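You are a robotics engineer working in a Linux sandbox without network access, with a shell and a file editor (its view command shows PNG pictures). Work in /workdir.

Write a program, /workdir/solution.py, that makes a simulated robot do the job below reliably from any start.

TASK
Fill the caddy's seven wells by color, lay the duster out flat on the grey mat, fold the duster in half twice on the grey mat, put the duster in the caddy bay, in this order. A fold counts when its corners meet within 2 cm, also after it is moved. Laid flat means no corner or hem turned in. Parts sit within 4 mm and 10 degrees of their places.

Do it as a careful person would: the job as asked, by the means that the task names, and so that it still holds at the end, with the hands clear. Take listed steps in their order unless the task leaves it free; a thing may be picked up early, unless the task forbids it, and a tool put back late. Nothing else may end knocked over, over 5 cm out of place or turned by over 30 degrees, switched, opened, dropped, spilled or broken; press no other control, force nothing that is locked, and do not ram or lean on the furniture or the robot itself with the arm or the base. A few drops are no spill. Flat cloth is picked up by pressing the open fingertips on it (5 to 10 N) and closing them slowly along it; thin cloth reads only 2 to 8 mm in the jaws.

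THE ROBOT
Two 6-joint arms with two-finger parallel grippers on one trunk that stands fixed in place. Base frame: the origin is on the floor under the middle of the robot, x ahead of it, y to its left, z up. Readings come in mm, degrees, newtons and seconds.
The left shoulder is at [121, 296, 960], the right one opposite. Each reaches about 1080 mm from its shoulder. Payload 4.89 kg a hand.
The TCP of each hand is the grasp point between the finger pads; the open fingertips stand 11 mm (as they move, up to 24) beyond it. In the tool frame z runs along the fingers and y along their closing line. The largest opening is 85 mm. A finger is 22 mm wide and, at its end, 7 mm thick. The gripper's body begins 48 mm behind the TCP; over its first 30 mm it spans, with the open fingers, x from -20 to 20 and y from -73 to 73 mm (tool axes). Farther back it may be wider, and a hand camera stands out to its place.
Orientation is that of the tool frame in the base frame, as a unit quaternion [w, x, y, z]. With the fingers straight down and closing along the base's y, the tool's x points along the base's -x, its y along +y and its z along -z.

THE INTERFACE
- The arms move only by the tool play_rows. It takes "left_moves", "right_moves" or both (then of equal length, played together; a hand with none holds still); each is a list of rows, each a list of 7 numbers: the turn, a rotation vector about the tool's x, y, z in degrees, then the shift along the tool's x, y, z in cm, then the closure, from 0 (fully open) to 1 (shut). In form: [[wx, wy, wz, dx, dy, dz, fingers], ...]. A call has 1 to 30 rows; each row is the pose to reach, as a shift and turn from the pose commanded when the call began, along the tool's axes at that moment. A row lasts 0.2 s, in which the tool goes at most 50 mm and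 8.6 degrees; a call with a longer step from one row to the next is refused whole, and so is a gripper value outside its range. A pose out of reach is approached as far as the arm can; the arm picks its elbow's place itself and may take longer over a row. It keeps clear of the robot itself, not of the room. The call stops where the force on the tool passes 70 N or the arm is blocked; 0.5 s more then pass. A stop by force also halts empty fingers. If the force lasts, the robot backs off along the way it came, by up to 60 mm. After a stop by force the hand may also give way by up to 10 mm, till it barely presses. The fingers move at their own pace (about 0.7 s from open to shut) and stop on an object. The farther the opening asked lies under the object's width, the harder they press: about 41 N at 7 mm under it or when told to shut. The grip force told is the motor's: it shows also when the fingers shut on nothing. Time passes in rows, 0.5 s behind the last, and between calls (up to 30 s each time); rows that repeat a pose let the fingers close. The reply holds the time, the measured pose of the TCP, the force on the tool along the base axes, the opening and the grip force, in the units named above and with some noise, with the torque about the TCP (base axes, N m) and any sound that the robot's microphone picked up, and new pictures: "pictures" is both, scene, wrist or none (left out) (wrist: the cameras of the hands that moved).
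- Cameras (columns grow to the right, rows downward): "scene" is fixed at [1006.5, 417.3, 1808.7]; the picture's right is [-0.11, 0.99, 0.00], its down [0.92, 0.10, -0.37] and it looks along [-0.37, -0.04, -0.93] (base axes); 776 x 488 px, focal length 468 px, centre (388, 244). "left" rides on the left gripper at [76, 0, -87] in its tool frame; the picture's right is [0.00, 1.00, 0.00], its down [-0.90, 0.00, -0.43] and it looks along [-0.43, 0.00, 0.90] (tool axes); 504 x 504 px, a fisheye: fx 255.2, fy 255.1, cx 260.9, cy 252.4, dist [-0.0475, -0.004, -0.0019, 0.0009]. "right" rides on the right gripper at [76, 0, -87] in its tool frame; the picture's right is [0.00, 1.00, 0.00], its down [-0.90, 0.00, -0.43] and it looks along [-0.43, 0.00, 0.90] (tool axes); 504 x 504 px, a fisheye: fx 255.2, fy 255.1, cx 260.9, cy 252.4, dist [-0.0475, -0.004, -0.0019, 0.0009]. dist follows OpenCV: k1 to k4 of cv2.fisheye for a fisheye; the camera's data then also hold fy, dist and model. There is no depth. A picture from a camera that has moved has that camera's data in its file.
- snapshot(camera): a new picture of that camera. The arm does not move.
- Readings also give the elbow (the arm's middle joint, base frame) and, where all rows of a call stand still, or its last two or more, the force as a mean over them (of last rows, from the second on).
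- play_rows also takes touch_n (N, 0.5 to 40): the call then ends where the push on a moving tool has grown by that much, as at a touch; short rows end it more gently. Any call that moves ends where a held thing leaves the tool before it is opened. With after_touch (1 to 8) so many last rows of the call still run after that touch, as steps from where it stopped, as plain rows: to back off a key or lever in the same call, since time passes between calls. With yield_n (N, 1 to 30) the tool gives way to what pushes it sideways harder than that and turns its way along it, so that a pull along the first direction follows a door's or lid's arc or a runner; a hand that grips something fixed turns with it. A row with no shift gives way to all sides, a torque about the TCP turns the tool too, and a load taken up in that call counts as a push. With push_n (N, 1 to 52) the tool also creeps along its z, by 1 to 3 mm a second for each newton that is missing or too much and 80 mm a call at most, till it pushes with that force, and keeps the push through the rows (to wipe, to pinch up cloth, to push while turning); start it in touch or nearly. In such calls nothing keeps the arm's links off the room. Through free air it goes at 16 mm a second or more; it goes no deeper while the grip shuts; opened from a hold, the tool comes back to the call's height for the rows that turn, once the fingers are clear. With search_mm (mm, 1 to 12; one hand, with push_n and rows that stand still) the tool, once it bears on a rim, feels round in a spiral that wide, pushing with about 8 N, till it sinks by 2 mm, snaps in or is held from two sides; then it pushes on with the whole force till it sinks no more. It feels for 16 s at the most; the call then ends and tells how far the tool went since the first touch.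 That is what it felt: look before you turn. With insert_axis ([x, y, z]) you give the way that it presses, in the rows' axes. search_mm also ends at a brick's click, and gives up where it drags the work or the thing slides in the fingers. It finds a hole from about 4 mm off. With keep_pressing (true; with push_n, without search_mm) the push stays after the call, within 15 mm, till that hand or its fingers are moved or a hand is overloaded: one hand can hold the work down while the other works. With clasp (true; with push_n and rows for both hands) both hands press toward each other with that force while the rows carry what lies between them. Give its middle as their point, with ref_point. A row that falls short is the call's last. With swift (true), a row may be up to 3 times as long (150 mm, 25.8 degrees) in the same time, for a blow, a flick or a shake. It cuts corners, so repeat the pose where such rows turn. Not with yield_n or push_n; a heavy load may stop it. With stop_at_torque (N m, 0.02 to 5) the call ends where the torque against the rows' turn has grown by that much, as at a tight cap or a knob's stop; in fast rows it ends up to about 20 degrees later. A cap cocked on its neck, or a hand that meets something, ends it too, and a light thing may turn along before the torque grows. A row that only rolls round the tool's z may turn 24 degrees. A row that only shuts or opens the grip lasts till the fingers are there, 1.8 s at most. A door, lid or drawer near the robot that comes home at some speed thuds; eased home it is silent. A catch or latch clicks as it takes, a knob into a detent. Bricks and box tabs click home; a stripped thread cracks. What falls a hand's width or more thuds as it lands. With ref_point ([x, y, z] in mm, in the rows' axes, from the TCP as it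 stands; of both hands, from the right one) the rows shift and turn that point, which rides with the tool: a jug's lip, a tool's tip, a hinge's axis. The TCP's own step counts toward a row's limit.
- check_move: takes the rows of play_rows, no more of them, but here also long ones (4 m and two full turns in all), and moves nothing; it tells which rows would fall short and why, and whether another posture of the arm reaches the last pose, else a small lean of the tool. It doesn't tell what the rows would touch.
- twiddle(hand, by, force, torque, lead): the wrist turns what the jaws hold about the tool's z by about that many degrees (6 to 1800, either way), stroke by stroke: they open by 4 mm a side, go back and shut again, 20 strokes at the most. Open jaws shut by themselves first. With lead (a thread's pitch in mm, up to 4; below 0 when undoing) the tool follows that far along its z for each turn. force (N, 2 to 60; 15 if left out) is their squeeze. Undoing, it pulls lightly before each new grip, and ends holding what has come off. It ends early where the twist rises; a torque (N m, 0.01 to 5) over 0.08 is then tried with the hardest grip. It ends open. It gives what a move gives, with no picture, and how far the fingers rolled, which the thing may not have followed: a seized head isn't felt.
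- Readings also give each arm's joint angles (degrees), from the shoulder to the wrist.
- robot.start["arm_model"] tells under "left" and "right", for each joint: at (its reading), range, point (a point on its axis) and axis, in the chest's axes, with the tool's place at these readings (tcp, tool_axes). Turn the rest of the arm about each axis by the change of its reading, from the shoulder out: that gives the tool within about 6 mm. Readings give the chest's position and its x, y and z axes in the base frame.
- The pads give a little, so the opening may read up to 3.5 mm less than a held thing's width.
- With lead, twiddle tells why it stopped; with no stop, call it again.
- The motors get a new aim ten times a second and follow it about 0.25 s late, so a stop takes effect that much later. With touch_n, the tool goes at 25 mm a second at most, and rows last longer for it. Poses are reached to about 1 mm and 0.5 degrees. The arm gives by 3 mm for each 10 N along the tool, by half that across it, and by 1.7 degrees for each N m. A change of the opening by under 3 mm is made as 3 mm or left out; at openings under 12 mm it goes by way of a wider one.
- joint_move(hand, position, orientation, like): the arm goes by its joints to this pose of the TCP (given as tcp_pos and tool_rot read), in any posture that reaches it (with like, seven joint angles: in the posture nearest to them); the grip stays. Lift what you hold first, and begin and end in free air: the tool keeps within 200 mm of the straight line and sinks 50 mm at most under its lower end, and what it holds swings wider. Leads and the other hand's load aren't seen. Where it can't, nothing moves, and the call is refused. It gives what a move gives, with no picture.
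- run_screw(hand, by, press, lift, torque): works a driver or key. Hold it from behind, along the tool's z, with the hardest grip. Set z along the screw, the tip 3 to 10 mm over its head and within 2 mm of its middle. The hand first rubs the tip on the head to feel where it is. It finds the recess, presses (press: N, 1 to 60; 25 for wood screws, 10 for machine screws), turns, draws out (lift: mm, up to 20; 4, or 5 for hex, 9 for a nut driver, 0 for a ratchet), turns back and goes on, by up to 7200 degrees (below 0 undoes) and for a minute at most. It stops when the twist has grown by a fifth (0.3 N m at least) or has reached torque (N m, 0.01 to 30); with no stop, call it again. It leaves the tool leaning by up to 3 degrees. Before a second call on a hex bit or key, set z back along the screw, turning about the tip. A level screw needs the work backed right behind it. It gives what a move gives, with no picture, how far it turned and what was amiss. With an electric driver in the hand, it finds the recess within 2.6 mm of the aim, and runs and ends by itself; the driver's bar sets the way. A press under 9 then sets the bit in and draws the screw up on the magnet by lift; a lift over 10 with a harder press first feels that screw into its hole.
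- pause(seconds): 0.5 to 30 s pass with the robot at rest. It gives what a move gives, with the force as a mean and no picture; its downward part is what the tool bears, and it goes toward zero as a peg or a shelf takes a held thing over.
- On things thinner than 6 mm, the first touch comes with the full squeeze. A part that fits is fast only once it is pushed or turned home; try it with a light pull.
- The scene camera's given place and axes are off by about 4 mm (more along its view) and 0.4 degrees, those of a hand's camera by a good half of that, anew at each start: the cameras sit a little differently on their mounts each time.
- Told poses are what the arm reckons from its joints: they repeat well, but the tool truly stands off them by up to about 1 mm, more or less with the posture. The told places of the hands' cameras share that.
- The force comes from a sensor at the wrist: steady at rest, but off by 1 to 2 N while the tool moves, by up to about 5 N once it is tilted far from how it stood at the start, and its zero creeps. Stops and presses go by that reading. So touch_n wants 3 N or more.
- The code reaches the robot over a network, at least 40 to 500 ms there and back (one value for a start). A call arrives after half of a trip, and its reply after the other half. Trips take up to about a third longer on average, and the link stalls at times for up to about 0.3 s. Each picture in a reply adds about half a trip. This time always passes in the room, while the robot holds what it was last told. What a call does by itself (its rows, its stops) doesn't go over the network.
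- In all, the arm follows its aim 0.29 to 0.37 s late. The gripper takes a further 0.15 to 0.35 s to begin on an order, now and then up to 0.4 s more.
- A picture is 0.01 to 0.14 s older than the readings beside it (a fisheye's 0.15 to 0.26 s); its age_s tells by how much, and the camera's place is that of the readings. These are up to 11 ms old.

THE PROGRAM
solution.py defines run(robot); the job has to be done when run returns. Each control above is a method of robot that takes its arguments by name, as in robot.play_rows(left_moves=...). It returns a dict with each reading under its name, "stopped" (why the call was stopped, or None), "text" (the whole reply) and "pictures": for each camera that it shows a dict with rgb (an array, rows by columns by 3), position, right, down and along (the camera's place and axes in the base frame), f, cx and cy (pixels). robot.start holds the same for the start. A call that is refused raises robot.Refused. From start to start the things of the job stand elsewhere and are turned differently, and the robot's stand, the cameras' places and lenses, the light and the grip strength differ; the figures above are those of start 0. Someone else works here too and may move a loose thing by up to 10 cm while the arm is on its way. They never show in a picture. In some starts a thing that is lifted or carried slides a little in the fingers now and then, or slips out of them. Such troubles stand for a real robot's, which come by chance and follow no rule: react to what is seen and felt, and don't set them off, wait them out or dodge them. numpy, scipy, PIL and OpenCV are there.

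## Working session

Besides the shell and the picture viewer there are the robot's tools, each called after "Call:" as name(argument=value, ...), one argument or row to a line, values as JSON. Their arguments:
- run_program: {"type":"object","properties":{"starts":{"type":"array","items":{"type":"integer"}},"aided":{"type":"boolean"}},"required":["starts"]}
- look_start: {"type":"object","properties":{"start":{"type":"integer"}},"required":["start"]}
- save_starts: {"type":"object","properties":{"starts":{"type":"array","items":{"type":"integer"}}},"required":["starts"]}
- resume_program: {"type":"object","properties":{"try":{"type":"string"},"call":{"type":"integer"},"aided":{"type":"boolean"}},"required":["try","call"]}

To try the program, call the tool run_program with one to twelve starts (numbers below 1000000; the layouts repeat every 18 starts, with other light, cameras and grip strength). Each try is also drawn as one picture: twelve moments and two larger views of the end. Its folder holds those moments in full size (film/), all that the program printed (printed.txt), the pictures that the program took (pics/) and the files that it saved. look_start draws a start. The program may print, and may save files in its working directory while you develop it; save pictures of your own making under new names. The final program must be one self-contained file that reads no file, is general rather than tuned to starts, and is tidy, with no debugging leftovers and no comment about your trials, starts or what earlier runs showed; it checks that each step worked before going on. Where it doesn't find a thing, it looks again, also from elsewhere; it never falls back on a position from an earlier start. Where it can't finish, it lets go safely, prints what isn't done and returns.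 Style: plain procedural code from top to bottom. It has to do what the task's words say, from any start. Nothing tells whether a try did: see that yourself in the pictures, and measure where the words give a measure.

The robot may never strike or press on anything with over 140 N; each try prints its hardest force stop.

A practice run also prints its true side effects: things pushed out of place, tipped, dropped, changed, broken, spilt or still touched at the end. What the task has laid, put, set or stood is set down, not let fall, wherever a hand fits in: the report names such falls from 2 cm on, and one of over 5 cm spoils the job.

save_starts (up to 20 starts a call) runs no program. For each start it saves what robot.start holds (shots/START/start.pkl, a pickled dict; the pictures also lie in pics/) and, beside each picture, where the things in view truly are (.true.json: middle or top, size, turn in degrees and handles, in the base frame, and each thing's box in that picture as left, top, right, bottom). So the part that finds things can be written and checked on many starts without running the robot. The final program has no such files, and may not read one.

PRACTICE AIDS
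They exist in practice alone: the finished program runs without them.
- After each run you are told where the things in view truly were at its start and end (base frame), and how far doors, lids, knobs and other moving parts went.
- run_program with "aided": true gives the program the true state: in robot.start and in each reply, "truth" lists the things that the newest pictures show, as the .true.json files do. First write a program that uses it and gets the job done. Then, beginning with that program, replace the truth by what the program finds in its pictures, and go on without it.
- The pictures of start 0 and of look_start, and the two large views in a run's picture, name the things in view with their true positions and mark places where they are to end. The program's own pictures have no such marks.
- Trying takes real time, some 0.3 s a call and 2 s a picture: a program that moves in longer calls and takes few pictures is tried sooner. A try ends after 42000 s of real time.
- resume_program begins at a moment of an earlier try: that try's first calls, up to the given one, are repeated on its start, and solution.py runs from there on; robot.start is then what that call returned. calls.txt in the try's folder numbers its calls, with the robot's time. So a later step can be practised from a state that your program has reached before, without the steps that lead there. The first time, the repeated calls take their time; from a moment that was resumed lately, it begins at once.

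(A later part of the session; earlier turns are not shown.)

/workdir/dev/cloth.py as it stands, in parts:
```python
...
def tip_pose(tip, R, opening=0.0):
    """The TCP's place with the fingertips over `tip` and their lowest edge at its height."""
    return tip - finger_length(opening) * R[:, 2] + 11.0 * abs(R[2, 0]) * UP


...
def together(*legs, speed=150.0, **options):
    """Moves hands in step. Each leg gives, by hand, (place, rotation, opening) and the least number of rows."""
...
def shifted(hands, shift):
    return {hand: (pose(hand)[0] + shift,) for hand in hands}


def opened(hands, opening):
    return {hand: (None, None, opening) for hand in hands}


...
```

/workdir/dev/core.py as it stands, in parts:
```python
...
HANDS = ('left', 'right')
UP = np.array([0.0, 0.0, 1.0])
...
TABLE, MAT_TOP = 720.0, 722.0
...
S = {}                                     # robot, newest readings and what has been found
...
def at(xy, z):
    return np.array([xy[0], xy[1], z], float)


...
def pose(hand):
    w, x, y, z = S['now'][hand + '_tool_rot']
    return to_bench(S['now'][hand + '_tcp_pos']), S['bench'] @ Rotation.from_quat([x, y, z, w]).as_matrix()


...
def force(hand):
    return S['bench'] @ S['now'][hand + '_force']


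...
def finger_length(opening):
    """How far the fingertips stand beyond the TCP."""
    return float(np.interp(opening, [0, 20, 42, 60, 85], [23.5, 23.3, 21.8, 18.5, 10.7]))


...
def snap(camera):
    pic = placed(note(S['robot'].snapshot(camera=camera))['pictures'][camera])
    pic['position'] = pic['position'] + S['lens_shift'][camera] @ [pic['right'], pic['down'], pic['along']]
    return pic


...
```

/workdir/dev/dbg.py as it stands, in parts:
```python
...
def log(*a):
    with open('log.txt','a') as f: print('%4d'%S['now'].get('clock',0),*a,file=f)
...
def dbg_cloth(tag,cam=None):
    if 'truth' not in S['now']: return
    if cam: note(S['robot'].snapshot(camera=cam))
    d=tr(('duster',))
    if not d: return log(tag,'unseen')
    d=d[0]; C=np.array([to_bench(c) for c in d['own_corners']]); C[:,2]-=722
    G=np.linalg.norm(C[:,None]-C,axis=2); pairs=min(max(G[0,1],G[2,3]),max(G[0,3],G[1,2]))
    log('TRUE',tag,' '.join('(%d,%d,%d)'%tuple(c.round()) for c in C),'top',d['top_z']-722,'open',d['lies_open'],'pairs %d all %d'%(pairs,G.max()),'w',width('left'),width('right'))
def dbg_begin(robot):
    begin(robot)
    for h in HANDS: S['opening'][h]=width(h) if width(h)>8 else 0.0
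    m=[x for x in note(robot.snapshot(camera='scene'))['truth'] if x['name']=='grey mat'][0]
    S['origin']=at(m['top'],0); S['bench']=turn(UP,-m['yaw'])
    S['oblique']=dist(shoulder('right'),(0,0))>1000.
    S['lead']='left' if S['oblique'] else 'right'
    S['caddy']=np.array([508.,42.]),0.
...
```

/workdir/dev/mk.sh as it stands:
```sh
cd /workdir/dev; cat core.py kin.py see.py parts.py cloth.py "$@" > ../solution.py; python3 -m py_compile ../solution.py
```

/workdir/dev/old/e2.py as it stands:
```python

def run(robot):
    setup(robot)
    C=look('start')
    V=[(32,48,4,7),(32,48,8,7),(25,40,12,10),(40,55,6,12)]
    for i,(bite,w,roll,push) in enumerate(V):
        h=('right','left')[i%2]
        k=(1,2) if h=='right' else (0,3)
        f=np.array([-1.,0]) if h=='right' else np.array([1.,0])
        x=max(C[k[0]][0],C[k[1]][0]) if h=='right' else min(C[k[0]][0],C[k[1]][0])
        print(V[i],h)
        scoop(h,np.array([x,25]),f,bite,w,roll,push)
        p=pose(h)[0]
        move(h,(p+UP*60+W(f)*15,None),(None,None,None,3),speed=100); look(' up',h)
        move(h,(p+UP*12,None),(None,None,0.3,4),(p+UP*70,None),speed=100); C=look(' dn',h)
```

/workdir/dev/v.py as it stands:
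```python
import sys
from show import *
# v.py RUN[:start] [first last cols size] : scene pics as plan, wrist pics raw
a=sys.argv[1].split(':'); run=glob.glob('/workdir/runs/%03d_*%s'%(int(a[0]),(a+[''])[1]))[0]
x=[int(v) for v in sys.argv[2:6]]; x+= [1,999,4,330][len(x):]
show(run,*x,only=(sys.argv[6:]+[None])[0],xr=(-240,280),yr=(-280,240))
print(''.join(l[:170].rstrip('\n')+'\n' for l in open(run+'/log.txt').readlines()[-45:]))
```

```bash
cd /workdir; cat dev/parts.py
```

```text
# ---------------------------------------------------------------- the caddy

POT, STICK = 19.5, 9.5                     # radii
PART_HEIGHT = {POT: 52.0, STICK: 50.0}
DECK, RIM, WELL_FLOOR = 740.0, 745.0, 726.0
WELLS = [(POT, np.array([x, 41.0])) for x in (-68.0, 0.0, 68.0)] + [(STICK, np.array([x, -23.0])) for x in (-75.0, -25.0, 25.0, 75.0)]
LABEL_GAP = {POT: 32.3, STICK: 23.0}       # from a well toward the bay
DECK_HALF = np.array([99.0, 68.0])
BAY = np.array([0.0, -154.0])              # places on the caddy are told from the middle of its deck
LIFT = 64.0                                # carries a part over the others


def on_caddy(spot):
    centre, yaw = S['caddy']
    return centre + spot @ axes(yaw)


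def over_caddy(places, spare=0.0):
    centre, yaw = S['caddy']
    local = (places - centre) @ axes(yaw).T
    return (abs(local[..., 0]) < DECK_HALF[0] + spare) & (local[..., 1] < DECK_HALF[1] + spare) & (local[..., 1] > BAY[1] - DECK_HALF[0] - spare)


def near_wells(spare):
    grid = plan_grid((0, 0), DECK_HALF, 2.5)
    return np.any([dist(grid, spot) < radius + spare for radius, spot in WELLS], axis=0)


def find_caddy(pic, centre, half):
    """Score, middle and turn of the deck: by its empty wells at first, later by its labels and grain."""
    grid = plan_grid(centre, half, 2.5)
    pattern = S.get('deck', contrast(np.where(near_wells(0.5), 25.0, 120.0)[..., None], 5.0))
    field = contrast(colours(pic, grid, DECK), 5.0)
    yaw = best_match(field, grid, pattern, np.arange(0, 360, 5))[2]
    return best_match(field, grid, pattern, yaw + np.arange(-4, 5))


def sight_caddy(hand):
    """Finds the caddy with the hand's camera, looking round its last known place."""
    for shift in [(0.0, 0.0), (-60.0, 0.0), (0.0, 80.0), (0.0, -80.0), (-160.0, 0.0)]:
        spot = S['caddy'][0] + shift
        pic = look_from(hand, spot, 1000.0)
        score, centre, yaw = find_caddy(without_hand(pic), spot, (240.0, 240.0))
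        log('sight_caddy', round(score, 2), centre, yaw) #DBG
        if score > 0.4:
            S['caddy'] = centre, yaw
            if dist(centre, spot) < 75.0:
                return pic
    raise Trouble('the caddy is not to be seen')


def read_caddy(hand):
    """Measures the empty deck, corrects the camera's place along its view by the deck's size, and reads the labels' colours."""
    for attempt in range(6):
        pic = sight_caddy(hand)
        rings = [fit_ring(pic, on_caddy(spot), DECK, radius + 0.5, 5.0) for radius, spot in WELLS]
        good = [(ring[0], spot) for ring, (_, spot) in zip(rings, WELLS) if ring[2] > 0.65]
        if len(good) < 4:
            S['caddy'] = S['caddy'][0] + 30.0 * heading(120.0 * attempt), S['caddy'][1]
            continue
        seen, drawn = (np.array([complex(*g[k]) for g in good]) for k in (0, 1))
        scale, shift = np.polyfit(drawn, seen, 1)
        S['caddy'] = centre, yaw = np.array([shift.real, shift.imag]), np.degrees(np.angle(scale))
        too_high = (pic['position'][2] - DECK) * (1.0 - 1.0 / abs(scale))
        S['lens_shift'][hand][2] -= too_high / pic['along'][2]
        log('read_caddy', len(good), centre, round(yaw, 2), round(too_high, 1)) #DBG
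        if abs(too_high) < 1.0:
            break
    else:
        raise Trouble('the wells are not to be made out')
    S['deck'] = contrast(colours(pic, plan_grid(centre, DECK_HALF, 2.5, yaw), DECK), 5.0) * ~near_wells(7.0)
    borders = plan_grid((0, 0), (18.0, 6.5), 0.5)[[0, 1, -2, -1]]
    S['labels'] = [tone(np.nanmedian(colours(pic, on_caddy(spot - [0.0, LABEL_GAP[radius]] + borders), DECK), axis=(0, 1))) for radius, spot in WELLS]
    log('labels', (np.exp(S['labels']) - 25).round().astype(int).tolist()) #DBG


def label_gap(tones, k):
    return 1.5 * np.percentile(colour_gap(tones, S['labels'][k], 0.17), 35)


def matches(tones, k, allowance):
    """Whether some tones are those of well k's label rather than of another well of its size."""
    gaps = [label_gap(tones, j) if well[0] == WELLS[k][0] else np.inf for j, well in enumerate(WELLS)]
    log('  colour', k, np.round(gaps, 2)) #DBG
    return gaps[k] <= min(gaps) + allowance and gaps[k] < 0.6


def top_tones(pic, xy, z, radius):
    return np.nan_to_num(tone(colours(pic, plan_grid(xy, (radius / 2, radius / 2), 1.0), z)))


def unfilled_wells(hand):
    pic = sight_caddy(hand)
    return {k for k, (radius, spot) in enumerate(WELLS)
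            if not matches(top_tones(pic, on_caddy(spot), WELL_FLOOR + PART_HEIGHT[radius], radius), k, 0.15)}


# ---------------------------------------------------------------- finding the parts

def outline(pic, centre, axis, radius):
    """Points just inside and just outside a part's outline, as the camera casts it on the level of its middle."""
    side = unit(np.cross(axis, [0.3, 0.5, 0.8]))
    ring = radius * heading(np.arange(0.0, 360.0, 15.0)).T @ [side, np.cross(axis, side)]
    rays = centre - pic['position'] + np.concatenate([ring + axis * PART_HEIGHT[radius] / 2, ring - axis * PART_HEIGHT[radius] / 2])
    cast = rays[:, :2] / rays[:, 2:] * (centre - pic['position'])[2] + (pic['position'] - centre)[:2]
    hull = cv2.convexHull(np.float32(cast))[:, 0]
    hull = np.vstack([hull, hull[:1]])
    run = np.r_[0.0, np.cumsum(dist(hull[1:], hull[:-1]))]
    points = np.column_stack([np.interp(np.arange(32) / 32 * run[-1], run, c) for c in hull.T])
    outward = (np.roll(points, -1, 0) - np.roll(points, 1, 0))[:, ::-1] * [1.0, -1.0]
    outward /= np.linalg.norm(outward, axis=1, keepdims=True)
    return np.concatenate([points - 3.0 * outward, points + 2.2 * outward, 0.4 * points[::2]])


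def outline_fit(pic, spots, z, axis, radius):
    """How well a part's outline follows edges of the picture at each of some close places, and the tones inside it."""
    seen = tone(colours(pic, spots[:, None] + outline(pic, at(spots.mean(0), z), axis, radius), z))
    inner, outer = seen[:, :32], seen[:, 32:64]
    along = sum(np.minimum(colour_gap(side, np.roll(side, 1, 1)), colour_gap(side, np.roll(side, -1, 1))) for side in (inner, outer))
    edges = np.nan_to_num(np.maximum(colour_gap(inner, outer) - along, 0.0))
    return np.tanh(edges / 0.12).mean(1), np.nan_to_num(np.concatenate([inner, seen[:, 64:]], 1))


def find_parts(pic, centre, half, radius, lying, before=None):
    """Likely parts of one size in a stretch of the bench: fit, place, tones and the bearing of a lying one.
    What looks the same in an earlier picture counts for less."""
    z = TABLE + (radius if lying else PART_HEIGHT[radius] / 2)
    axis = lambda yaw: at(heading(yaw), 0.0) if lying else UP
    found = []
    for tile in plan_grid(centre, half, 39.0).reshape(-1, 2):
        spots = plan_grid(tile, (18.0, 18.0), 3.0).reshape(-1, 2)
        for yaw in range(0, 180, 15) if lying else [0]:
            fit = outline_fit(pic, spots, z, axis(yaw), radius)[0]
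            found.append((fit.max(), spots[fit.argmax()], yaw))
    parts = []
    for rough, spot, yaw in sorted(found, key=lambda f: -f[0]):
        if rough > 0.4 and (spot < WALLS - radius + 8.0).all() and all(dist(spot, part[1]) > 1.5 * radius for part in parts):
            spots = plan_grid(spot, (4.0, 4.0), 1.0).reshape(-1, 2)
            fits = [(*outline_fit(pic, spots, z, axis(a), radius), a) for a in (yaw + np.arange(-10, 11, 2.5) if lying else [0])]
            fit, own, yaw = max(fits, key=lambda f: f[0].max())
            best = fit.argmax()
            stale = before is not None and np.median(abs(outline_fit(before, spots, z, axis(yaw), radius)[1] - own)[best].max(1)) < 0.1
            parts.append((float(fit[best]) - 0.4 * stale, spots[best], own[best], yaw))
    return parts


def place_parts(pic, spot, wanted, before, duds):
    """The likeliest place of each wanted part in a picture of the bench, and whether it has fallen over."""
    taken = [on_caddy(well) for k, (_, well) in enumerate(WELLS) if k not in wanted]
    seen = []
    for radius in {WELLS[k][0] for k in wanted}:
        seen += [(radius, False, *part) for part in find_parts(pic, spot, (280.0, 240.0), radius, False) if not over_caddy(part[1])]
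        if before:
            seen += [(radius, True, fit - 0.05 - 0.2 * over_caddy(xy), xy, own, yaw)
                     for fit, xy, own, yaw in find_parts(pic, spot, (240.0, 200.0), radius, True, before) if all(dist(xy, t) > 22.0 for t in taken)]
    cost = np.array([[label_gap(own, k) - fit if radius == WELLS[k][0] and all(j != k or dist(xy, dud) > 20.0 for j, dud in duds) else 9.0
                      for radius, _, fit, xy, own, _ in seen] + [-0.25] * len(wanted) for k in wanted])
    log('survey', len(seen), [(wanted[i], '|_'[seen[j][1]], seen[j][3].round().astype(int).tolist(), round(cost[i, j], 2), round(min([c for c, s in zip(cost[i], seen) if dist(s[3], seen[j][3]) > 30] + [0]), 2)) for i, j in zip(*linear_sum_assignment(cost)) if j < len(seen)]) #DBG
    return {wanted[i]: (seen[j][3], seen[j][1]) for i, j in zip(*linear_sum_assignment(cost)) if j < len(seen)}


def see_part(pic, k, xy):
    """Part k from close above: its place and, if it lies on its side, its bearing. None if it isn't there."""
    radius = WELLS[k][0]
    top = TABLE + PART_HEIGHT[radius]
    spots = plan_grid(xy, (14.0, 14.0), 1.0).reshape(-1, 2)
    middle, size, clear = fit_ring(pic, spots[outline_fit(pic, spots, (TABLE + top) / 2, UP, radius)[0].argmax()], top, radius - 0.4, 2.5)
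    log(' close', middle, round(size, 1), round(clear, 2)) #DBG
    if clear > 0.7 and abs(size - radius + 0.4) < 1.3 and matches(top_tones(pic, middle, top, radius), k, 0.05):
        return middle, None
    for fit, middle, own, yaw in sorted(find_parts(pic, xy, (0.0, 0.0), radius, True), key=lambda part: -part[0]):
        log(' lying', round(fit, 2), middle, yaw) #DBG
        if fit > 0.6 + 0.2 * over_caddy(middle) and matches(own, k, 0.1):
            return middle, yaw
    return None


# ---------------------------------------------------------------- handling the parts

def holding_pose(xy, top, R):
    """The TCP's place where the pads hold an upright part just under its top."""
    return at(xy, top - 8.0) - 10.0 * R[:, 2]


def finger_room(xy, yaw, half_width, others):
    """Least gap between the opened fingers at a part and its neighbours."""
    gap = 99.0
    for spot, size in others:
        along, across = axes(yaw) @ (spot - xy)
        gap = min(gap, np.hypot(along - np.clip(along, -24.0, 12.0), max(abs(abs(across) - half_width - 13.0) - 5.0, 0.0)) - size)
    return gap


def grip_cost(free, gap):
    return max(0.0, 20.0 - free) + 100 * (free < 0) + 3 * max(0.0, 8.0 - gap) + 50 * (gap < 1)


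def plan_carry(hand, k, xy, others, tilts=(35.0, 27.0, 43.0), sides=(True, False)):
    """Headings of the tool at the part and at its well, and the tilt that it keeps between them."""
    radius, well = WELLS[k][0], on_caddy(WELLS[k][1])
    plans = []
    for tilt in tilts:
        best = {}
        for at_well, spot in enumerate((xy, well)):
            for yaw in np.arange(0.0, 360.0, 6.0):
                R = reach_rot(yaw, tilt)
                p = holding_pose(spot, TABLE + PART_HEIGHT[radius], R)
                roll = posture(hand, p, R)[1]
                free = min(margin(hand, p + shift, R) for shift in (0.0 * UP, LIFT * UP - at_well * at(3 * radius * heading(yaw), 0.0)))
                cost = abs(abs(roll) - 140.0) / 10 + grip_cost(free, 99.0 if at_well else finger_room(xy, yaw, radius, others))
                best[at_well, roll > 0] = min(best.get((at_well, roll > 0), (np.inf, 0.0)), (cost, yaw))
        plans += [(best[0, side][0] + best[1, side][0] + abs(tilt - 35.0) / 2 + 6 * (not side), best[0, side][1], best[1, side][1], tilt) for side in sides]
    log(' plan', k, np.round(min(plans), 1)) #DBG
    return min(plans)[1:]


def holds(hand, size):
    return abs(width(hand) - size) < 5.0


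def set_down(hand, p, R, opening):
    """Lowers what the hand holds till it bears, lets go and rises."""
    move(hand, (at(p, pose(hand)[0][2]), R), (p + 22.0 * UP, R), speed=120.0)
    move(hand, (p - 6.0 * UP, R, None, 8), touch_n=4.0)
    move(hand, (None, None, opening, 4))
    move(hand, (p + LIFT * UP, R), speed=110.0)


def pick_part(hand, radius, xy, R):
    """Grips the standing part under the hand and lifts it over the others."""
    p = holding_pose(xy, TABLE + PART_HEIGHT[radius], R)
    move(hand, (p + 34.0 * UP, R, 2 * radius + 16.0))
    if move(hand, (p, R), touch_n=6.0):
        move(hand, (None, None, 0.0))
        if not holds(hand, 2 * radius):
            move(hand, (None, None, width(hand) + 12.0))
    move(hand, (p + LIFT * UP, R), speed=110.0)
    return S['opening'][hand] == 0.0 and holds(hand, 2 * radius)


def sight_well(hand, k, yaw, R):
    """Brings the held part up to well k and measures the well's middle; None if it isn't where it was."""
    radius, spot = WELLS[k]
    travel(hand, holding_pose(on_caddy(spot) - (10.0 + 2.6 * radius) * heading(yaw), TABLE + PART_HEIGHT[radius], R) + LIFT * UP, R, speed=160.0)
    if not holds(hand, 2 * radius):
        return None
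    well, size, clear = fit_ring(look(hand), on_caddy(spot), DECK, radius + 0.4, 5.0)
    log(' well', well - on_caddy(spot), round(size, 2), round(clear, 2)) #DBG
    if clear < 0.65 or abs(size - radius - 0.3) > 1.0:
        return None
    S['caddy'] = well - spot @ axes(S['caddy'][1]), S['caddy'][1]
    return well


def seat_part(hand, radius, well, yaw, R):
    """Lowers the held part into a well, trying round the aim where it meets the rim."""
    for shift in [(0.0, 0.0)] + [r * heading(yaw + a) for r in (1.2, 2.4) for a in (0, 180, 60, 240, 120, 300)]:
        p = holding_pose(well + shift, TABLE + PART_HEIGHT[radius], R)
        move(hand, (at(p, pose(hand)[0][2]), R), (at(p, min(pose(hand)[0][2], p[2] + RIM - TABLE + 12.0)), R), (None, None, None, 2), speed=120.0)
        if not holds(hand, 2 * radius):
            return False
        move(hand, (p + 2.0 * UP, R, None, 10), touch_n=4.0)
        foot = pose(hand)[0][2] - p[2] + TABLE
        log(' peck', np.round(shift, 1), round(foot, 1), width(hand)) #DBG
        if foot < RIM - 7.0 and holds(hand, 2 * radius):
            move(hand, (None, None, 2 * radius + 14.0, 3))
            move(hand, (p + LIFT * UP, R), speed=110.0)
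            return True
        move(hand, (pose(hand)[0] + 6.0 * UP, R))
    move(hand, (p + LIFT * UP, R), speed=110.0)
    return False


def lying_pose(xy, level, R, opening):
    """The TCP's place with the lowest corner of the pads just above the bench under a lying part."""
    corner = finger_length(opening) * R[:, 2] - 11.0 * np.clip(2.0 * R[2, 0], -1.0, 1.0) * R[:, 0]
    return at(xy - corner[:2], level + 1.5 - finger_length(opening) * R[2, 2] + 11.0 * abs(R[2, 0]))


def grip_lying(hand, xy, R, size, spare):
    """Feels down to whatever a lying part rests on, grips the part and lifts it."""
    p = lying_pose(xy, TABLE, R, size)
    travel(hand, p + 75.0 * UP, R, size + spare)
    move(hand, (p + 50.0 * UP, R))
    move(hand, (p - 8.0 * UP, R, None, 12), touch_n=4.0)
    move(hand, (pose(hand)[0] + 3.0 * UP, R))
    move(hand, (None, None, 0.0))
    move(hand, (pose(hand)[0] + 60.0 * UP, R), speed=100.0)
    return holds(hand, size)


def lid_end(pic, xy, yaw):
    """+1 if a lying pot's lid, which is wider than its body, points along `yaw`, else -1."""
    widths = []
    for end in (1.0, -1.0):
        grid = plan_grid(xy + 20.0 * end * heading(yaw), (2.5, POT + 5.0), 0.25, yaw)
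        profile = np.nan_to_num(np.sqrt(colours(pic, grid, MAT_TOP + POT))).mean(1)
        edge = np.linalg.norm(profile[6:] - profile[:-6], axis=1)
        widths.append(len(edge) - 40 + edge[-40:].argmax() - edge[:40].argmax())
    log(' lid', np.array(widths) / 4) #DBG
    return 1.0 if widths[0] >= widths[1] else -1.0


def plan_lying_grip(hand, radius, xy, yaw, others):
    """Turn from the part's bearing, tilt and width of a grip that fits beside the neighbours: across the part or by its ends."""
    if not over_caddy(xy):
        rim = plan_grid(on_caddy(BAY * 0.6), (100.0, 160.0), 10.0, S['caddy'][1])
        others = others + [(spot, 2.0) for spot in np.concatenate([rim[0], rim[-1], rim[:, 0], rim[:, -1]]) if dist(spot, xy) < 90.0]
    grips = []
    for square in (0.0, 90.0, 180.0, 270.0):
        size = PART_HEIGHT[radius] if square % 180 else 2 * radius
        for askew in (0.0, 12.0, -12.0, 22.0, -22.0):
            gap = finger_room(xy, yaw + square + askew, size / 2 + abs(askew) / 4, others)
            for tilt in np.arange(-24.0, 43.0, 6.0):
                R = reach_rot(yaw + square + askew, tilt)
                p = lying_pose(xy, TABLE, R, size)
                free = min(margin(hand, p, R), margin(hand, p + 75.0 * UP, R))
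                grips.append((grip_cost(free, gap) + abs(tilt) / 4 + abs(askew) / 2 + size / 8, square, askew, tilt, size))
    log(' lying grip', np.round(min(grips), 1)) #DBG
    return min(grips)[1:]


def stand_up(hand, k, xy, yaw, top_end, others):
    """Takes a fallen part to the mat and stands it up there; tells its place, or None if the fingers lost it."""
    radius = WELLS[k][0]
    square, askew, tilt, size = plan_lying_grip(hand, radius, xy, yaw, others)
    if not grip_lying(hand, xy, reach_rot(yaw + square + askew, tilt), size, 14.0 + abs(askew) / 2):
        return None
    spot = np.clip(shoulder(hand)[:2], -MAT_HALF + 130.0, MAT_HALF - 130.0)
    across = bearing(spot - shoulder(hand)[:2]) - 100.0
    roll = posture(hand, *pose(hand))[1]
    turns = [(a, reach_rot(a + square, tilt)) for a in (across, across + 180.0)]
    laid, R = min(turns, key=lambda t: abs(posture(hand, at(spot, 800.0), t[1])[1] - roll) + 999 * (margin(hand, at(spot, 800.0), t[1]) < 0))
    p = lying_pose(spot, MAT_TOP, R, size)
    travel(hand, at(p, max(pose(hand)[0][2], p[2] + 60.0)), R, speed=160.0)
    if not holds(hand, size):
        return None
    set_down(hand, p, R, size + 14.0)

    pic = look_from(hand, spot, 900.0, 85.0)
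    seen = see_part(pic, k, spot)
    if seen is None or seen[1] is None:
        return None
    xy, yaw = seen
    top_end = lid_end(pic, xy, yaw) if radius == POT else top_end * np.sign(heading(yaw) @ heading(laid))
    down = yaw + 90.0 + 90.0 * top_end
    R = reach_rot(down, 45.0)
    if not grip_lying(hand, xy - 4.0 * heading(down), R, 2 * radius, 14.0):
        return None
    middle = R.T @ (at(xy, MAT_TOP + radius + 60.0) - pose(hand)[0])
    R = reach_rot(down, -45.0)
    move(hand, (at(xy, MAT_TOP + PART_HEIGHT[radius] / 2 + 45.0) - R @ middle, R, None, 14))
    if not holds(hand, 2 * radius):
        return None
    set_down(hand, at(xy, MAT_TOP + PART_HEIGHT[radius] / 2) - R @ middle, R, 2 * radius + 20.0)
    return xy


def carry_to_well(hand, k, xy, R, well_yaw, tilt):
    """Takes a standing part to its well and seats it; where that fails, the hand ends empty."""
    radius = WELLS[k][0]
    if not pick_part(hand, radius, xy, R):
        return False
    if dbg_drop(hand, k): return False #DBG
    for _ in range(3):
        well = sight_well(hand, k, well_yaw, reach_rot(well_yaw, tilt))
        if well is not None or not holds(hand, 2 * radius):
            break
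        sight_caddy(hand)
        well_yaw = plan_carry(hand, k, xy, [], [tilt], [posture(hand, *pose(hand))[1] > 0])[1]
    if well is not None and seat_part(hand, radius, well, well_yaw, reach_rot(well_yaw, tilt)):
        return True
    if holds(hand, 2 * radius):
        travel(hand, holding_pose(xy, TABLE + PART_HEIGHT[radius], R) + LIFT * UP, R, speed=160.0)
        set_down(hand, holding_pose(xy, TABLE + PART_HEIGHT[radius], R), R, 2 * radius + 16.0)
    return False


def fill_wells(hand):
    true_up(hand, look_from(hand, S['caddy'][0], 1000.0, 0.0))
    read_caddy(hand)
    wanted, places, duds, fell_from, before = set(range(len(WELLS))), {}, [], {}, None
    between = (S['caddy'][0] + [MAT_HALF[0] - 60.0, MAT_HALF[1] + 60.0]) / 2
    views = [between + shift for shift in [(0, 0), (0, 0), (0, -200), (-220, -200), (120, 40), (-200, 0), (160, -220), (0, 60)] * 2]
    view = 0
    for _ in range(70):
        if not places:
            wanted = wanted or unfilled_wells(hand)
            if not wanted or view == len(views):
                break
            pic = without_hand(look_from(hand, views[view], 1090.0, 0.0))
            places = place_parts(pic, views[view], sorted(wanted), before, duds)
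            before, view = before or pic, view + 1
            continue
        k = min(places, key=lambda j: dist(places[j][0], shoulder(hand)) + 999 * places[j][1] * (1 - 2 * over_caddy(places[j][0])))
        radius, xy = WELLS[k][0], places.pop(k)[0]
        others = [(spot, 25.0 if fallen else WELLS[j][0]) for j, (spot, fallen) in places.items()]
        pick_yaw, well_yaw, tilt = plan_carry(hand, k, xy, others)
        R = reach_rot(pick_yaw, tilt)
        travel(hand, holding_pose(xy, TABLE + PART_HEIGHT[radius], R) + LIFT * UP, R, 2 * radius + 36.0)
        seen = see_part(look(hand), k, xy)
        if seen is None:
            duds.append((k, xy))
            continue
        xy, lying = seen
        if lying is None:
            dbg_part(xy, R) #DBG
            fell_from[k] = xy
            if carry_to_well(hand, k, xy, R, well_yaw, tilt):
                wanted.remove(k)
                view = 1
                continue
        else:
            stood = stand_up(hand, k, xy, lying, np.sign(heading(lying) @ (xy - fell_from.get(k, xy)) + 1e-6), others)
            if stood is not None:
                places[k] = stood, False
                dbg_parts() #DBG
                continue
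        duds = [(k, xy)] if lying is not None else []
        places, view = {}, 1
        log('LOST', k, pose(hand)[0], width(hand)); dbg_parts() #DBG
    if wanted:
        raise Trouble('%d of the wells are not filled' % len(wanted))
```

```bash
cd /workdir; ls runs/056_start0 | head; sed -n 155,182p runs/056_start0/calls.txt | cut -c1-260; sed 's/array//g' runs/056_start0/log.txt | cut -c1-200 | head -70
```

```text
calls.txt
film
film.png
log.txt
pics
printed.txt
solution.py
155 373.9 s play_rows
156 377.6 s play_rows
157 380.9 s play_rows
158 381.0 s snapshot
159 384.3 s play_rows
160 385.2 s play_rows
161 385.3 s snapshot
162 387.3 s play_rows
163 389.4 s play_rows
164 390.6 s play_rows
165 391.6 s play_rows
166 393.1 s play_rows
167 395.6 s play_rows
168 397.1 s play_rows
169 400.1 s play_rows
170 400.3 s snapshot
171 404.4 s play_rows
172 405.3 s play_rows
173 405.4 s snapshot
174 407.3 s play_rows
175 409.4 s play_rows
176 415.9 s play_rows
177 417.7 s play_rows
178 418.8 s play_rows
179 423.0 s play_rows
180 424.7 s play_rows
181 427.9 s play_rows
182 428.0 s snapshot
  10 true_up left 0.97 {'left': ([1.6, 0. , 0. ]), 'right': ([0., 0., 0.]), 'scene': ([0., 0., 0.])}
  14 TRUE survey (246,-110,-1) (288,-192,-1) (344,33,0) (249,38,0) top 51.0 open 0.35 pairs 95 all 233 w 0.0 85.2
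  14 share 0.32 [(2.9, ([ 310., -186.])), (1.6, ([394.,  38.])), (1.0, ([256.,  35.])), (6.8, ([ 245., -122.]))]
  14 drag [255.95  34.55] 5
  22   corner left [255.95  34.55] [-6.29 -0.67]
  31   gathered [(8.1, 2.0)]
  47 TRUE survey (64,-112,1) (197,-98,1) (141,98,1) (-121,52,1) top 33.0 open 0.65 pairs 247 all 351 w 39.6 85.2
  47 share 0.65 [(4.0, ([  43., -152.])), (0.8, ([202., -99.])), (1.6, ([138., 109.])), (3.4, ([-104.,   82.])), (2.6, ([-135.,   22.]))]
  47 pairs [(8.2, ([202., -99.]), ([138., 109.])), (8.6, ([138., 109.]), ([-135.,   22.])), (8.9, ([138., 109.]), ([-104.,   82.]))]
  54   corner left [138.36 108.77] [-4.6   3.03]
  59   corner right [201.51 -99.04] [-3.19 -3.06]
  72   gathered [(8.5, 3.6), (7.9, 4.0)]
  80   taut 201.0 [-0.35 -2.62 -0.2 ] [-0.92  2.47  0.1 ]
  82 SHORT  ['each, approached as far as the arm can: row 3 (row 3: joint 3 at its end (1 is at the shoulder); short by 20.0 mm and 3.0 degrees)']
  82 LOST [2.8, 1.6]
  90 SHORT  ['reach, approached as far as the arm can: row 3 (row 3: joint 3 at its end (1 is at the shoulder); short by 6.0 mm and 0.0 degrees)']
 100 TRUE survey (170,-136,8) (-110,-158,15) (-86,-3,1) (141,105,1) top 31.0 open 0.78 pairs 243 all 363 w 39.6 39.6
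 100 share 0.77 [(1.2, ([ 173., -136.])), (2.5, ([142., 111.])), (2.4, ([-113.,   60.])), (1.0, ([-105., -158.]))]
 100 pairs [(3.5, ([-105., -158.]), ([ 173., -136.])), (7.7, ([ 173., -136.]), ([142., 111.])), (9.3, ([-113.,   60.]), ([-105., -158.]))]
 106   corner left [141.98 110.8 ] [-8.35  0.72]
 111   corner right [ 173.08 -135.54] [-2.84 -1.22]
 123   gathered [(6.9, 2.8), (7.9, 3.6)]
 131   taut 257.0 [-0.57 -2.69  0.  ] [-1.91  3.18 -0.2 ]
 142 SHORT  [' out of reach, approached as far as the arm can: row 3 (row 3: the arm would meet the other arm; short by 15.0 mm and 0.0 degrees)']
 143 SHORT  [' out of reach, approached as far as the arm can: row 1 (row 1: the arm would meet the other arm; short by 35.0 mm and 1.0 degrees)']
 144 SHORT  [' out of reach, approached as far as the arm can: row 1 (row 1: the arm would meet the other arm; short by 43.0 mm and 3.0 degrees)']
 144 TRUE survey (-123,-180,3) (169,-158,1) (139,122,2) (-132,90,13) top 21.0 open 0.94 pairs 280 all 398 w 39.6 39.6
 144 flat? 0.942 [281.87 284.24 298.82 304.43] [ 6.4  0.6 25.8 10.7] 21.1
 144 share 0.94 [(0.8, ([ 173., -157.])), (3.6, ([146., 116.])), (6.3, ([-130.,   91.])), (9.4, ([-142.,   37.])), (2.0, ([-113., -180.]))]
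 144 pairs [(3.5, ([-113., -180.]), ([ 173., -157.])), (6.8, ([ 173., -157.]), ([146., 116.])), (11.1, ([-130.,   91.]), ([-113., -180.]))]
 147   corner left [145.84 116.  ] [-8.71  3.18]
 151   corner right [ 172.71 -157.06] [-3.76 -2.2 ]
 164   gathered [(8.2, 3.2), (7.3, 2.0)]
 173   taut 261.0 [-0.42 -0.42 -0.2 ] [-0.64  0.64  0.1 ]
 183 SHORT  ['d out of reach, approached as far as the arm can: row 2 (row 2: the arm would meet the other arm; short by 5.0 mm and 0.0 degrees)']
 184 SHORT  [' out of reach, approached as far as the arm can: row 1 (row 1: the arm would meet the other arm; short by 43.0 mm and 1.0 degrees)']
 185 SHORT  [' out of reach, approached as far as the arm can: row 1 (row 1: the arm would meet the other arm; short by 43.0 mm and 3.0 degrees)']
 185 TRUE survey (171,-190,7) (-110,-192,15) (-115,95,16) (152,90,4) top 16.0 open 0.97 pairs 281 all 404 w 40.0 40.0
 185 flat? 0.967 [297.21 298.47 293.28 293.93] [ 5.7 21.  13.5  5.5] 13.7
 185 share 0.97 [(1.2, ([ 175., -187.])), (3.8, ([154.,  94.])), (2.0, ([-113.,   95.])), (0.9, ([-107., -194.]))]
 185 pairs [(3.0, ([-107., -194.]), ([ 175., -187.])), (4.3, ([-113.,   95.]), ([-107., -194.])), (7.0, ([ 175., -187.]), ([154.,  94.]))]
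 188   corner left [-113.25   94.54] [-1.09  1.87]
 190   corner right [-107.22 -193.97] [-1.53 -0.85]
 204   gathered [(7.1, 8.4), (7.6, 4.8)]
 214   taut 260.0 [-0.42 -5.09 -0.3 ] [-1.13  5.23 -0.4 ]
 225 SHORT  [' out of reach, approached as far as the arm can: row 3 (row 3: the arm would meet the other arm; short by 15.0 mm and 0.0 degrees)']
 226 SHORT  [' out of reach, approached as far as the arm can: row 1 (row 1: the arm would meet the other arm; short by 40.0 mm and 1.0 degrees)']
 227 SHORT  [' out of reach, approached as far as the arm can: row 1 (row 1: the arm would meet the other arm; short by 42.0 mm and 3.0 degrees)']
 227 TRUE survey (146,-202,7) (-125,-187,1) (-117,91,13) (139,78,4) top 19.0 open 0.9 pairs 271 all 393 w 40.0 40.0
 227 share 0.89 [(1.9, ([ 150., -200.])), (4.6, ([140.,  83.])), (3.2, ([-119.,   87.])), (1.8, ([-116., -187.]))]
 227 pairs [(6.1, ([-116., -187.]), ([ 150., -200.])), (7.0, ([-119.,   87.]), ([-116., -187.])), (8.7, ([ 150., -200.]), ([140.,  83.]))]
 229 SHORT  [' out of reach, approached as far as the arm can: row 6 (row 6: the arm would meet the other arm; short by 13.0 mm and 5.0 degrees)']
 230   corner left [-116.06 -186.72] [-0.63 -2.15]
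 235   corner right [ 150.24 -199.61] [-3.6   0.92]
 246   gathered [(40.1, 1.6), (11.0, 1.6)]
 255   taut 237.0 [ 0.07 -4.6  -0.1 ] [-1.2   3.75 -0.7 ]
 256 SHORT  ['each, approached as far as the arm can: row 3 (row 3: joint 3 at its end (1 is at the shoulder); short by 10.0 mm and 1.0 degrees)']
 256 LOST [1.6, 1.6]
 265 SHORT  ['reach, approached as far as the arm can: row 5 (row 5: joint 3 at its end (1 is at the shoulder); short by 5.0 mm and 0.0 degrees)']
 275 TRUE survey (-101,-168,13) (-116,98,13) (156,109,19) (168,-141,3) top 19.0 open 0.92 pairs 265 all 377 w 40.4 40.4
 275 flat? 0.9 [289.19 300.23 265.2  288.08] [23.5 15.3  9.1  8. ] 16.6
 275 share 0.9 [(3.6, ([168., 117.])), (4.8, ([-112.,   95.])), (2.9, ([ -98., -165.]))]
 275 pairs [(10.0, ([168., 117.]), ([-112.,   95.])), (10.9, ([-112.,   95.]), ([ -98., -165.])), (32.1, ([-112.,   95.]), ([168., 117.]))]
 281   corner left [-111.81   95.29] [-4.66  6.4 ]
 285   corner right [ -97.87 -165.2 ] [-0.94 -0.77]
 298   gathered [(8.9, 8.4), (6.0, 2.4)]
 307   taut 241.0 [-0.28 -2.69 -0.5 ] [-1.06  2.47  0.  ]
 308 SHORT  ['each, approached as far as the arm can: row 3 (row 3: joint 3 at its end (1 is at the shoulder); short by 10.0 mm and 1.0 degrees)']
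 308 LOST [2.0, 2.4]
 319 SHORT  ['reach, approached as far as the arm can: row 5 (row 5: joint 3 at its end (1 is at the shoulder); short by 6.0 mm and 0.0 degrees)']
```

```bash
cd /workdir; python3 -c "
import json,glob
f=sorted(glob.glob('shots/1/pics/*scene*.true.json'))[0]
d=json.load(open(f))
for x in (d if isinstance(d,list) else d.get('things',d)):
    if x['name'] in ('duster',): print(x)
"; sed 's/array//g' runs/056_start1/log.txt | cut -c1-170 | head -28; sed -n 45,62p runs/056_start1/calls.txt; cat dev/e2.py; cat dev/show.py
```

```text
{'name': 'duster', 'centre': [661.0, -273.0, 737.0], 'corners': [[593.0, -326.0, 721.0], [798.0, -306.0, 733.0], [759.0, -189.0, 722.0], [553.0, -273.0, 721.0]], 'top_z': 779.0, 'own_corners': [[633.0, -238.0, 721.0], [553.0, -273.0, 721.0], [793.0, -291.0, 721.0], [759.0, -189.0, 722.0]], 'lies_open': 0.32, 'box': [406, 174, 526, 266]}
  12 true_up right 0.95 {'left': ([0., 0., 0.]), 'right': ([1.5, 0. , 0. ]), 'scene': ([0., 0., 0.])}
  19 TRUE survey (263,-165,-1) (298,-245,-1) (316,-5,-1) (214,-39,0) top 57.0 open 0.32 pairs 107 all 240 w 85.2 0.0
  19 share 0.29 [(3.8, ([ 303., -243.])), (4.0, ([ 348., -223.])), (4.1, ([334.,  -3.])), (1.4, ([219., -42.]))]
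  19 drag [218.82 -42.19] 5
  25   corner right [218.82 -42.19] [-4.38 -1.27]
  34   gathered [(7.3, 1.9)]
  45 SHORT  ['reach, approached as far as the arm can: row 7 (row 7: joint 3 at its end (1 is at the shoulder); short by 8.0 mm and 0.0 degrees)']
  51 TRUE survey (3,-187,1) (197,-132,2) (143,144,1) (-105,51,1) top 41.0 open 0.81 pairs 264 all 359 w 85.2 40.0
  51 share 0.79 [(0.8, ([   9., -187.])), (0.9, ([ 199., -133.])), (0.9, ([146., 139.])), (3.3, ([-80.,  87.])), (2.9, ([-117.,    8.]))]
  51 pairs [(3.6, ([ 199., -133.]), ([146., 139.])), (8.1, ([-117.,    8.]), ([   9., -187.])), (8.4, ([146., 139.]), ([-117.,    8.]))]
  59   corner left [-116.69    8.  ] [-5.89  9.98]
  65   corner right [   9.01 -186.58] [-3.85  0.21]
  79   gathered [(7.2, 3.6), (7.0, 3.1)]
  88   taut 221.0 [0.  0.2 0. ] [ 0.3  0.3 -1.3]
 108 TRUE survey (109,81,19) (88,-201,1) (-199,-179,4) (-135,71,24) top 24.0 open 0.94 pairs 283 all 403 w 39.6 39.6
 108 flat? 0.911 [282.86 287.24 286.71 289.95] [ 5.8  3.6 36.3  2.5] 24.6
 108 share 0.91 [(1.2, ([  92., -200.])), (1.4, ([109.,  83.])), (3.2, ([-175.,   56.])), (1.1, ([-191., -180.]))]
 108 pairs [(3.4, ([-191., -180.]), ([  92., -200.])), (3.7, ([  92., -200.]), ([109.,  83.])), (8.4, ([-175.,   56.]), ([-191., -180.]))]
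 114   corner left [-191.15 -180.09] [-3.93  2.96]
 119   corner right [  92.43 -199.99] [-2.65  1.78]
 132   gathered [(6.0, 6.5), (6.7, 1.9)]
 141   taut 259.0 [ 1.6  0.5 -0.5] [-1.6  0.1 -1.1]
 161 TRUE survey (158,-187,1) (133,100,15) (-149,83,15) (-126,-194,14) top 15.0 open 0.97 pairs 284 all 409 w 40.0 40.0
 161 flat? 0.936 [287.38 293.93 284.71 290.64] [1.5 7.7 3.4 9.6] 6.3
 161 share 0.94 [(0.5, ([ 159., -188.])), (1.7, ([140.,  96.])), (0.8, ([-142.,   79.])), (2.3, ([-121., -198.]))]
 161 pairs [(3.4, ([ 159., -188.]), ([140.,  96.])), (3.5, ([140.,  96.]), ([-142.,   79.])), (4.1, ([-121., -198.]), ([ 159., -188.]))]
 167   corner left [-142.39   79.05] [-0.39  3.92]
 173   corner right [140.21  96.42] [-3.35  0.65]
45 119.7 s play_rows
46 119.9 s snapshot
47 122.0 s play_rows
48 124.2 s play_rows
49 132.4 s play_rows
50 134.6 s play_rows
51 138.7 s play_rows
52 141.1 s play_rows
53 145.4 s play_rows
54 148.1 s play_rows
55 150.4 s play_rows
56 152.1 s play_rows
57 156.3 s play_rows
58 161.0 s play_rows
59 161.2 s snapshot
60 166.2 s play_rows
61 167.2 s play_rows
62 167.4 s snapshot


def run(robot):
    import pickle
    setup(robot)
    rng=np.random.default_rng(1); out=[]
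    D=dist(shoulder('right'),(0,0))>1000
    for yl,yr in ((60.,90.),(-20.,200.),(200.,10.)):
        travel('right',at((230,-230),900),tool_rot(yr,10.))
        travel('left',at((-150,-50),900),tool_rot(yl))
        P0={h:pose(h) for h in HANDS}
        n=0
        while n<45:
            T={}
            c=rng.uniform([-150,-220,750],[200,-100 if D else 0,1030])
            for h in HANDS:
                y0=(yl if h=='left' else yr)
                p=c if h=='right' else c+at(heading(rng.uniform(60,220))*rng.uniform(60,300),rng.uniform(-20,20))
                T[h]=p,tool_rot(y0+rng.uniform(-70,70),rng.uniform(-30,30))
            tr={h:sample(h,[(*T[h],rng.choice([0.,45.,80.]),24)],9999.) for h in HANDS}
            if any(margin(h,p,R)<5 for h in HANDS for p,R,_ in tr[h]): continue
            n+=1
            mv={h+'_moves':[[*np.degrees(Rotation.from_matrix(P0[h][1].T@Q).as_rotvec()).tolist(),*(P0[h][1].T@(q-P0[h][0])/10).tolist(),closure(w)] for q,Q,w in tr[h]] for h in HANDS}
            out.append((tr,robot.check_move(**mv)['text']))
    pickle.dump(out,open('probe.pkl','wb'))
import sys,glob,re
from util import *
# usage: show.py run matx maty yaw [first last]
def mat_of(run):
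    i=int(re.search(r'start(\d+)',run).group(1))%18
    m=[x for x in truth(i) if x['name']=='grey mat'][0]
    return m['top'],m['yaw']
def show(run,a=1,b=999,n=4,size=380,only=None,xr=(-300,400),yr=(-350,350)):
    run=glob.glob(f'/workdir/runs/{int(run):03d}_*')[0] if str(run).isdigit() else run
    c,yaw=mat_of(run); ims=[]
    for f in sorted(glob.glob(run+'/pics/*.png'),key=lambda f:int(f.split('/')[-1].split('_')[0])):
        k=int(f.split('/')[-1].split('_')[0])
        if not a<=k<=b or (only and only not in f): continue
        p=load_pic(f)
        im=ortho(p,c,yaw,xr,yr,724,(xr[1]-xr[0])/size) if 'scene' in f else (p["rgb"][::-1,::-1][130:470,70:410] if p["down"][2]>0.7 else p["rgb"][10:350,90:430])
        im=cv2.resize(im,(size,size),interpolation=cv2.INTER_AREA)
        cv2.putText(im,f.split('/')[-1][:-4],(4,16),0,0.5,(255,0,0),1); ims.append(im)
    save('a.png',grid(ims,n)); print(len(ims))
if __name__=='__main__':
    show(*[int(x) if x.isdigit() else x for x in sys.argv[1:]])
```

```bash
cd /workdir; cat > dev/e2.py <<'EOF'


def tipz(h):
    p,R=pose(h); return (p+finger_length(S['opening'][h])*R[:,2])[2]-MAT_TOP
def run(robot):
    dbg_begin(robot)
    ahead=np.array([0.,1.])
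    dbg_cloth('held','left'); snap('right')
    log([(pose(h)[0].round(),pose(h)[1].round(2).tolist()) for h in HANDS])
    # un-pinch
    together((shifted(HANDS,at(4*ahead,-9.)),3))
    together((opened(HANDS,0.),5),push_n=4.)
    log([(tipz(h),force(h)) for h in HANDS])
    together((opened(HANDS,50.),10),({},2),push_n=4.)
    log([(tipz(h),force(h)) for h in HANDS])
    together((shifted(HANDS,25*UP),4))
    dbg_cloth('unpinched','left'); snap('right')
    together((shifted(HANDS,50*UP),4),(opened(HANDS,85.),3))
    dbg_cloth('up','left'); snap('right')
EOF
sh dev/mk.sh dbg.py e2.py
```

```text
(no output)
```

Call:
resume_program(
  try="056_start1",
  call=53,
  aided=true,
)

```text
start 1: the program ran to its end; ended at 159 s after 12 calls; force stops 0; side effects: none; picture: runs/057_start1/film.png
truly, at the start (base frame, mm): paint pot middle [1038.0, -258.0, 746.0], turned 143.0 degrees; paint pot middle [924.0, -332.0, 746.0], turned -59.0 degrees; paint pot middle [851.0, -309.0, 746.0], turned 107.0 degrees; wax stick middle [900.0, -214.0, 745.0], turned -147.0 degrees; wax stick middle [949.0, -224.0, 745.0], turned -159.0 degrees; wax stick middle [1002.0, -322.0, 745.0], turned 23.0 degrees; wax stick middle [954.0, -394.0, 745.0], turned -109.0 degrees; duster middle [661.0, -273.0, 737.0], its own corners [[633.0, -238.0, 721.0], [553.0, -273.0, 721.0], [793.0, -291.0, 721.0], [759.0, -189.0, 722.0]], 32% lying open; grey mat top [798.0, 25.0, 722.0], turned -90.0 degrees; caddy bay top [686.0, -483.0, 726.0], turned -90.0 degrees
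truly, at the end (base frame, mm): paint pot middle [1038.0, -258.0, 746.0], turned 143.0 degrees; paint pot middle [924.0, -332.0, 746.0], turned -59.0 degrees; paint pot middle [851.0, -309.0, 746.0], turned 107.0 degrees; wax stick middle [902.0, -213.0, 745.0], turned -150.0 degrees; wax stick middle [949.0, -224.0, 745.0], turned -159.0 degrees; wax stick middle [1002.0, -322.0, 745.0], turned 23.0 degrees; wax stick middle [954.0, -394.0, 745.0], turned -109.0 degrees; duster middle [751.0, 20.0, 724.0], its own corners [[615.0, -133.0, 723.0], [879.0, -104.0, 748.0], [873.0, 170.0, 737.0], [608.0, 150.0, 737.0]], 92% lying open; grey mat top [798.0, 25.0, 722.0], turned -90.0 degrees; caddy bay top [686.0, -483.0, 726.0], turned -90.0 degrees; work shorts middle [768.0, 380.0, 746.0], its own corners (two of the hem, then the upper outer ends) [[845.0, 352.0, 721.0], [668.0, 344.0, 721.0], [779.0, 384.0, 741.0], [789.0, 355.0, 748.0]], the middle of its top edge [840.0, 339.0, 744.0], 21% lying open; touch-up caddy middle [748.0, -483.0, 738.0], turned -90.0 degrees
```

```bash
cd /workdir; python3 dev/v.py 57 1 99 4 300 | sed 's/array//g'
```

```text
7
 145 TRUE held (158,-188,1) (138,64,14) (-152,65,17) (-126,-194,14) top 29.0 open 0.89 pairs 260 all 400 w 1.9 1.9
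 145 [(([-131.,   65.,  762.]), [[-1.0, -0.01, 0.0], [-0.01, 1.0, 0.01], [-0.0, 0.01, -1.0]]), (([129.,  64., 761.]), [[1.0, -0.0, -0.0], [0.0, -1.0, 0.0], [-0.
 149 [(2.6002350679347046, ([1.4, 0.3, 2.8])), (2.2003761098241057, ([-2.9, -1.2,  4.4]))]
 152 [(2.166869770492667, ([ 1. , -1.7,  4. ])), (1.466707288081011, ([-0.6,  0.5,  4.5]))]
 154 TRUE unpinched (158,-183,1) (129,81,26) (-145,75,15) (-125,-190,15) top 26.0 open 0.92 pairs 266 all 398 w 49.9 50.4
 157 TRUE up (158,-183,1) (129,81,26) (-145,75,15) (-125,-190,15) top 26.0 open 0.92 pairs 266 all 398 w 85.2 85.2
```

View /workdir/my/a.png

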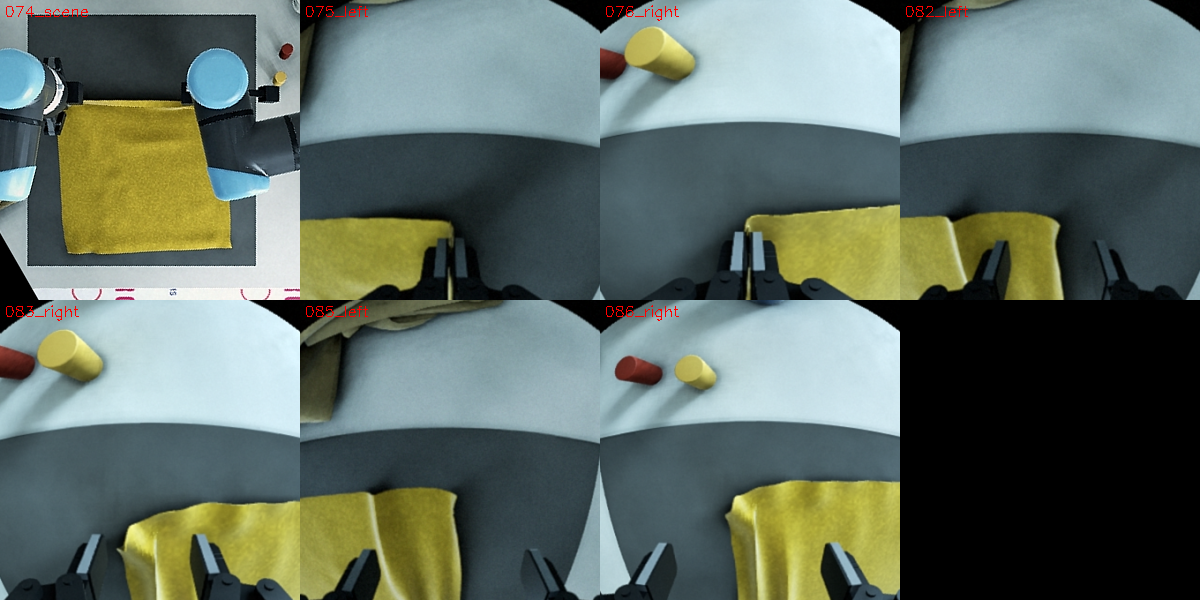

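```bash
cd /workdir; cat > dev/e2.py <<'EOF'


def tipz(h):
    p,R=pose(h); return (p+finger_length(S['opening'][h])*R[:,2])[2]-MAT_TOP
def to(h,xy,z,w=None):
    R=pose(h)[1]; w=S['opening'][h] if w is None else w
    return tip_pose(at(xy,MAT_TOP+z),R,w),R,w
def run(robot):
    dbg_begin(robot)
    ahead=np.array([0.,1.])
    X={h:pose(h)[0][:2] for h in HANDS}
    together((opened(HANDS,60.),4),({},2))
    dbg_cloth('open','left'); snap('right')
    together(({h:to(h,X[h],3.5) for h in HANDS},3),({h:to(h,X[h]+62*ahead,3.5) for h in HANDS},12),({},1))
    log([(tipz(h),force(h)) for h in HANDS])
    together(({h:to(h,X[h]+62*ahead,40) for h in HANDS},3),({h:to(h,X[h],60,85.) for h in HANDS},3))
    dbg_cloth('swept','left'); snap('right')
    for k in (0.55,):
        Y={h:X[h]*[k,1] for h in HANDS}
        together(({h:to(h,Y[h]-20*ahead,25,0.) for h in HANDS},4),({h:to(h,Y[h]-20*ahead,3.5) for h in HANDS},3),({h:to(h,Y[h]+45*ahead,3.5) for h in HANDS},12),({h:to(h,Y[h]+45*ahead,30) for h in HANDS},2))
    together(({h:to(h,X[h]*[.5,1],90,85.) for h in HANDS},3))
    dbg_cloth('swept2','left'); snap('right')
EOF
sh dev/mk.sh dbg.py e2.py
```

```text
(no output)
```

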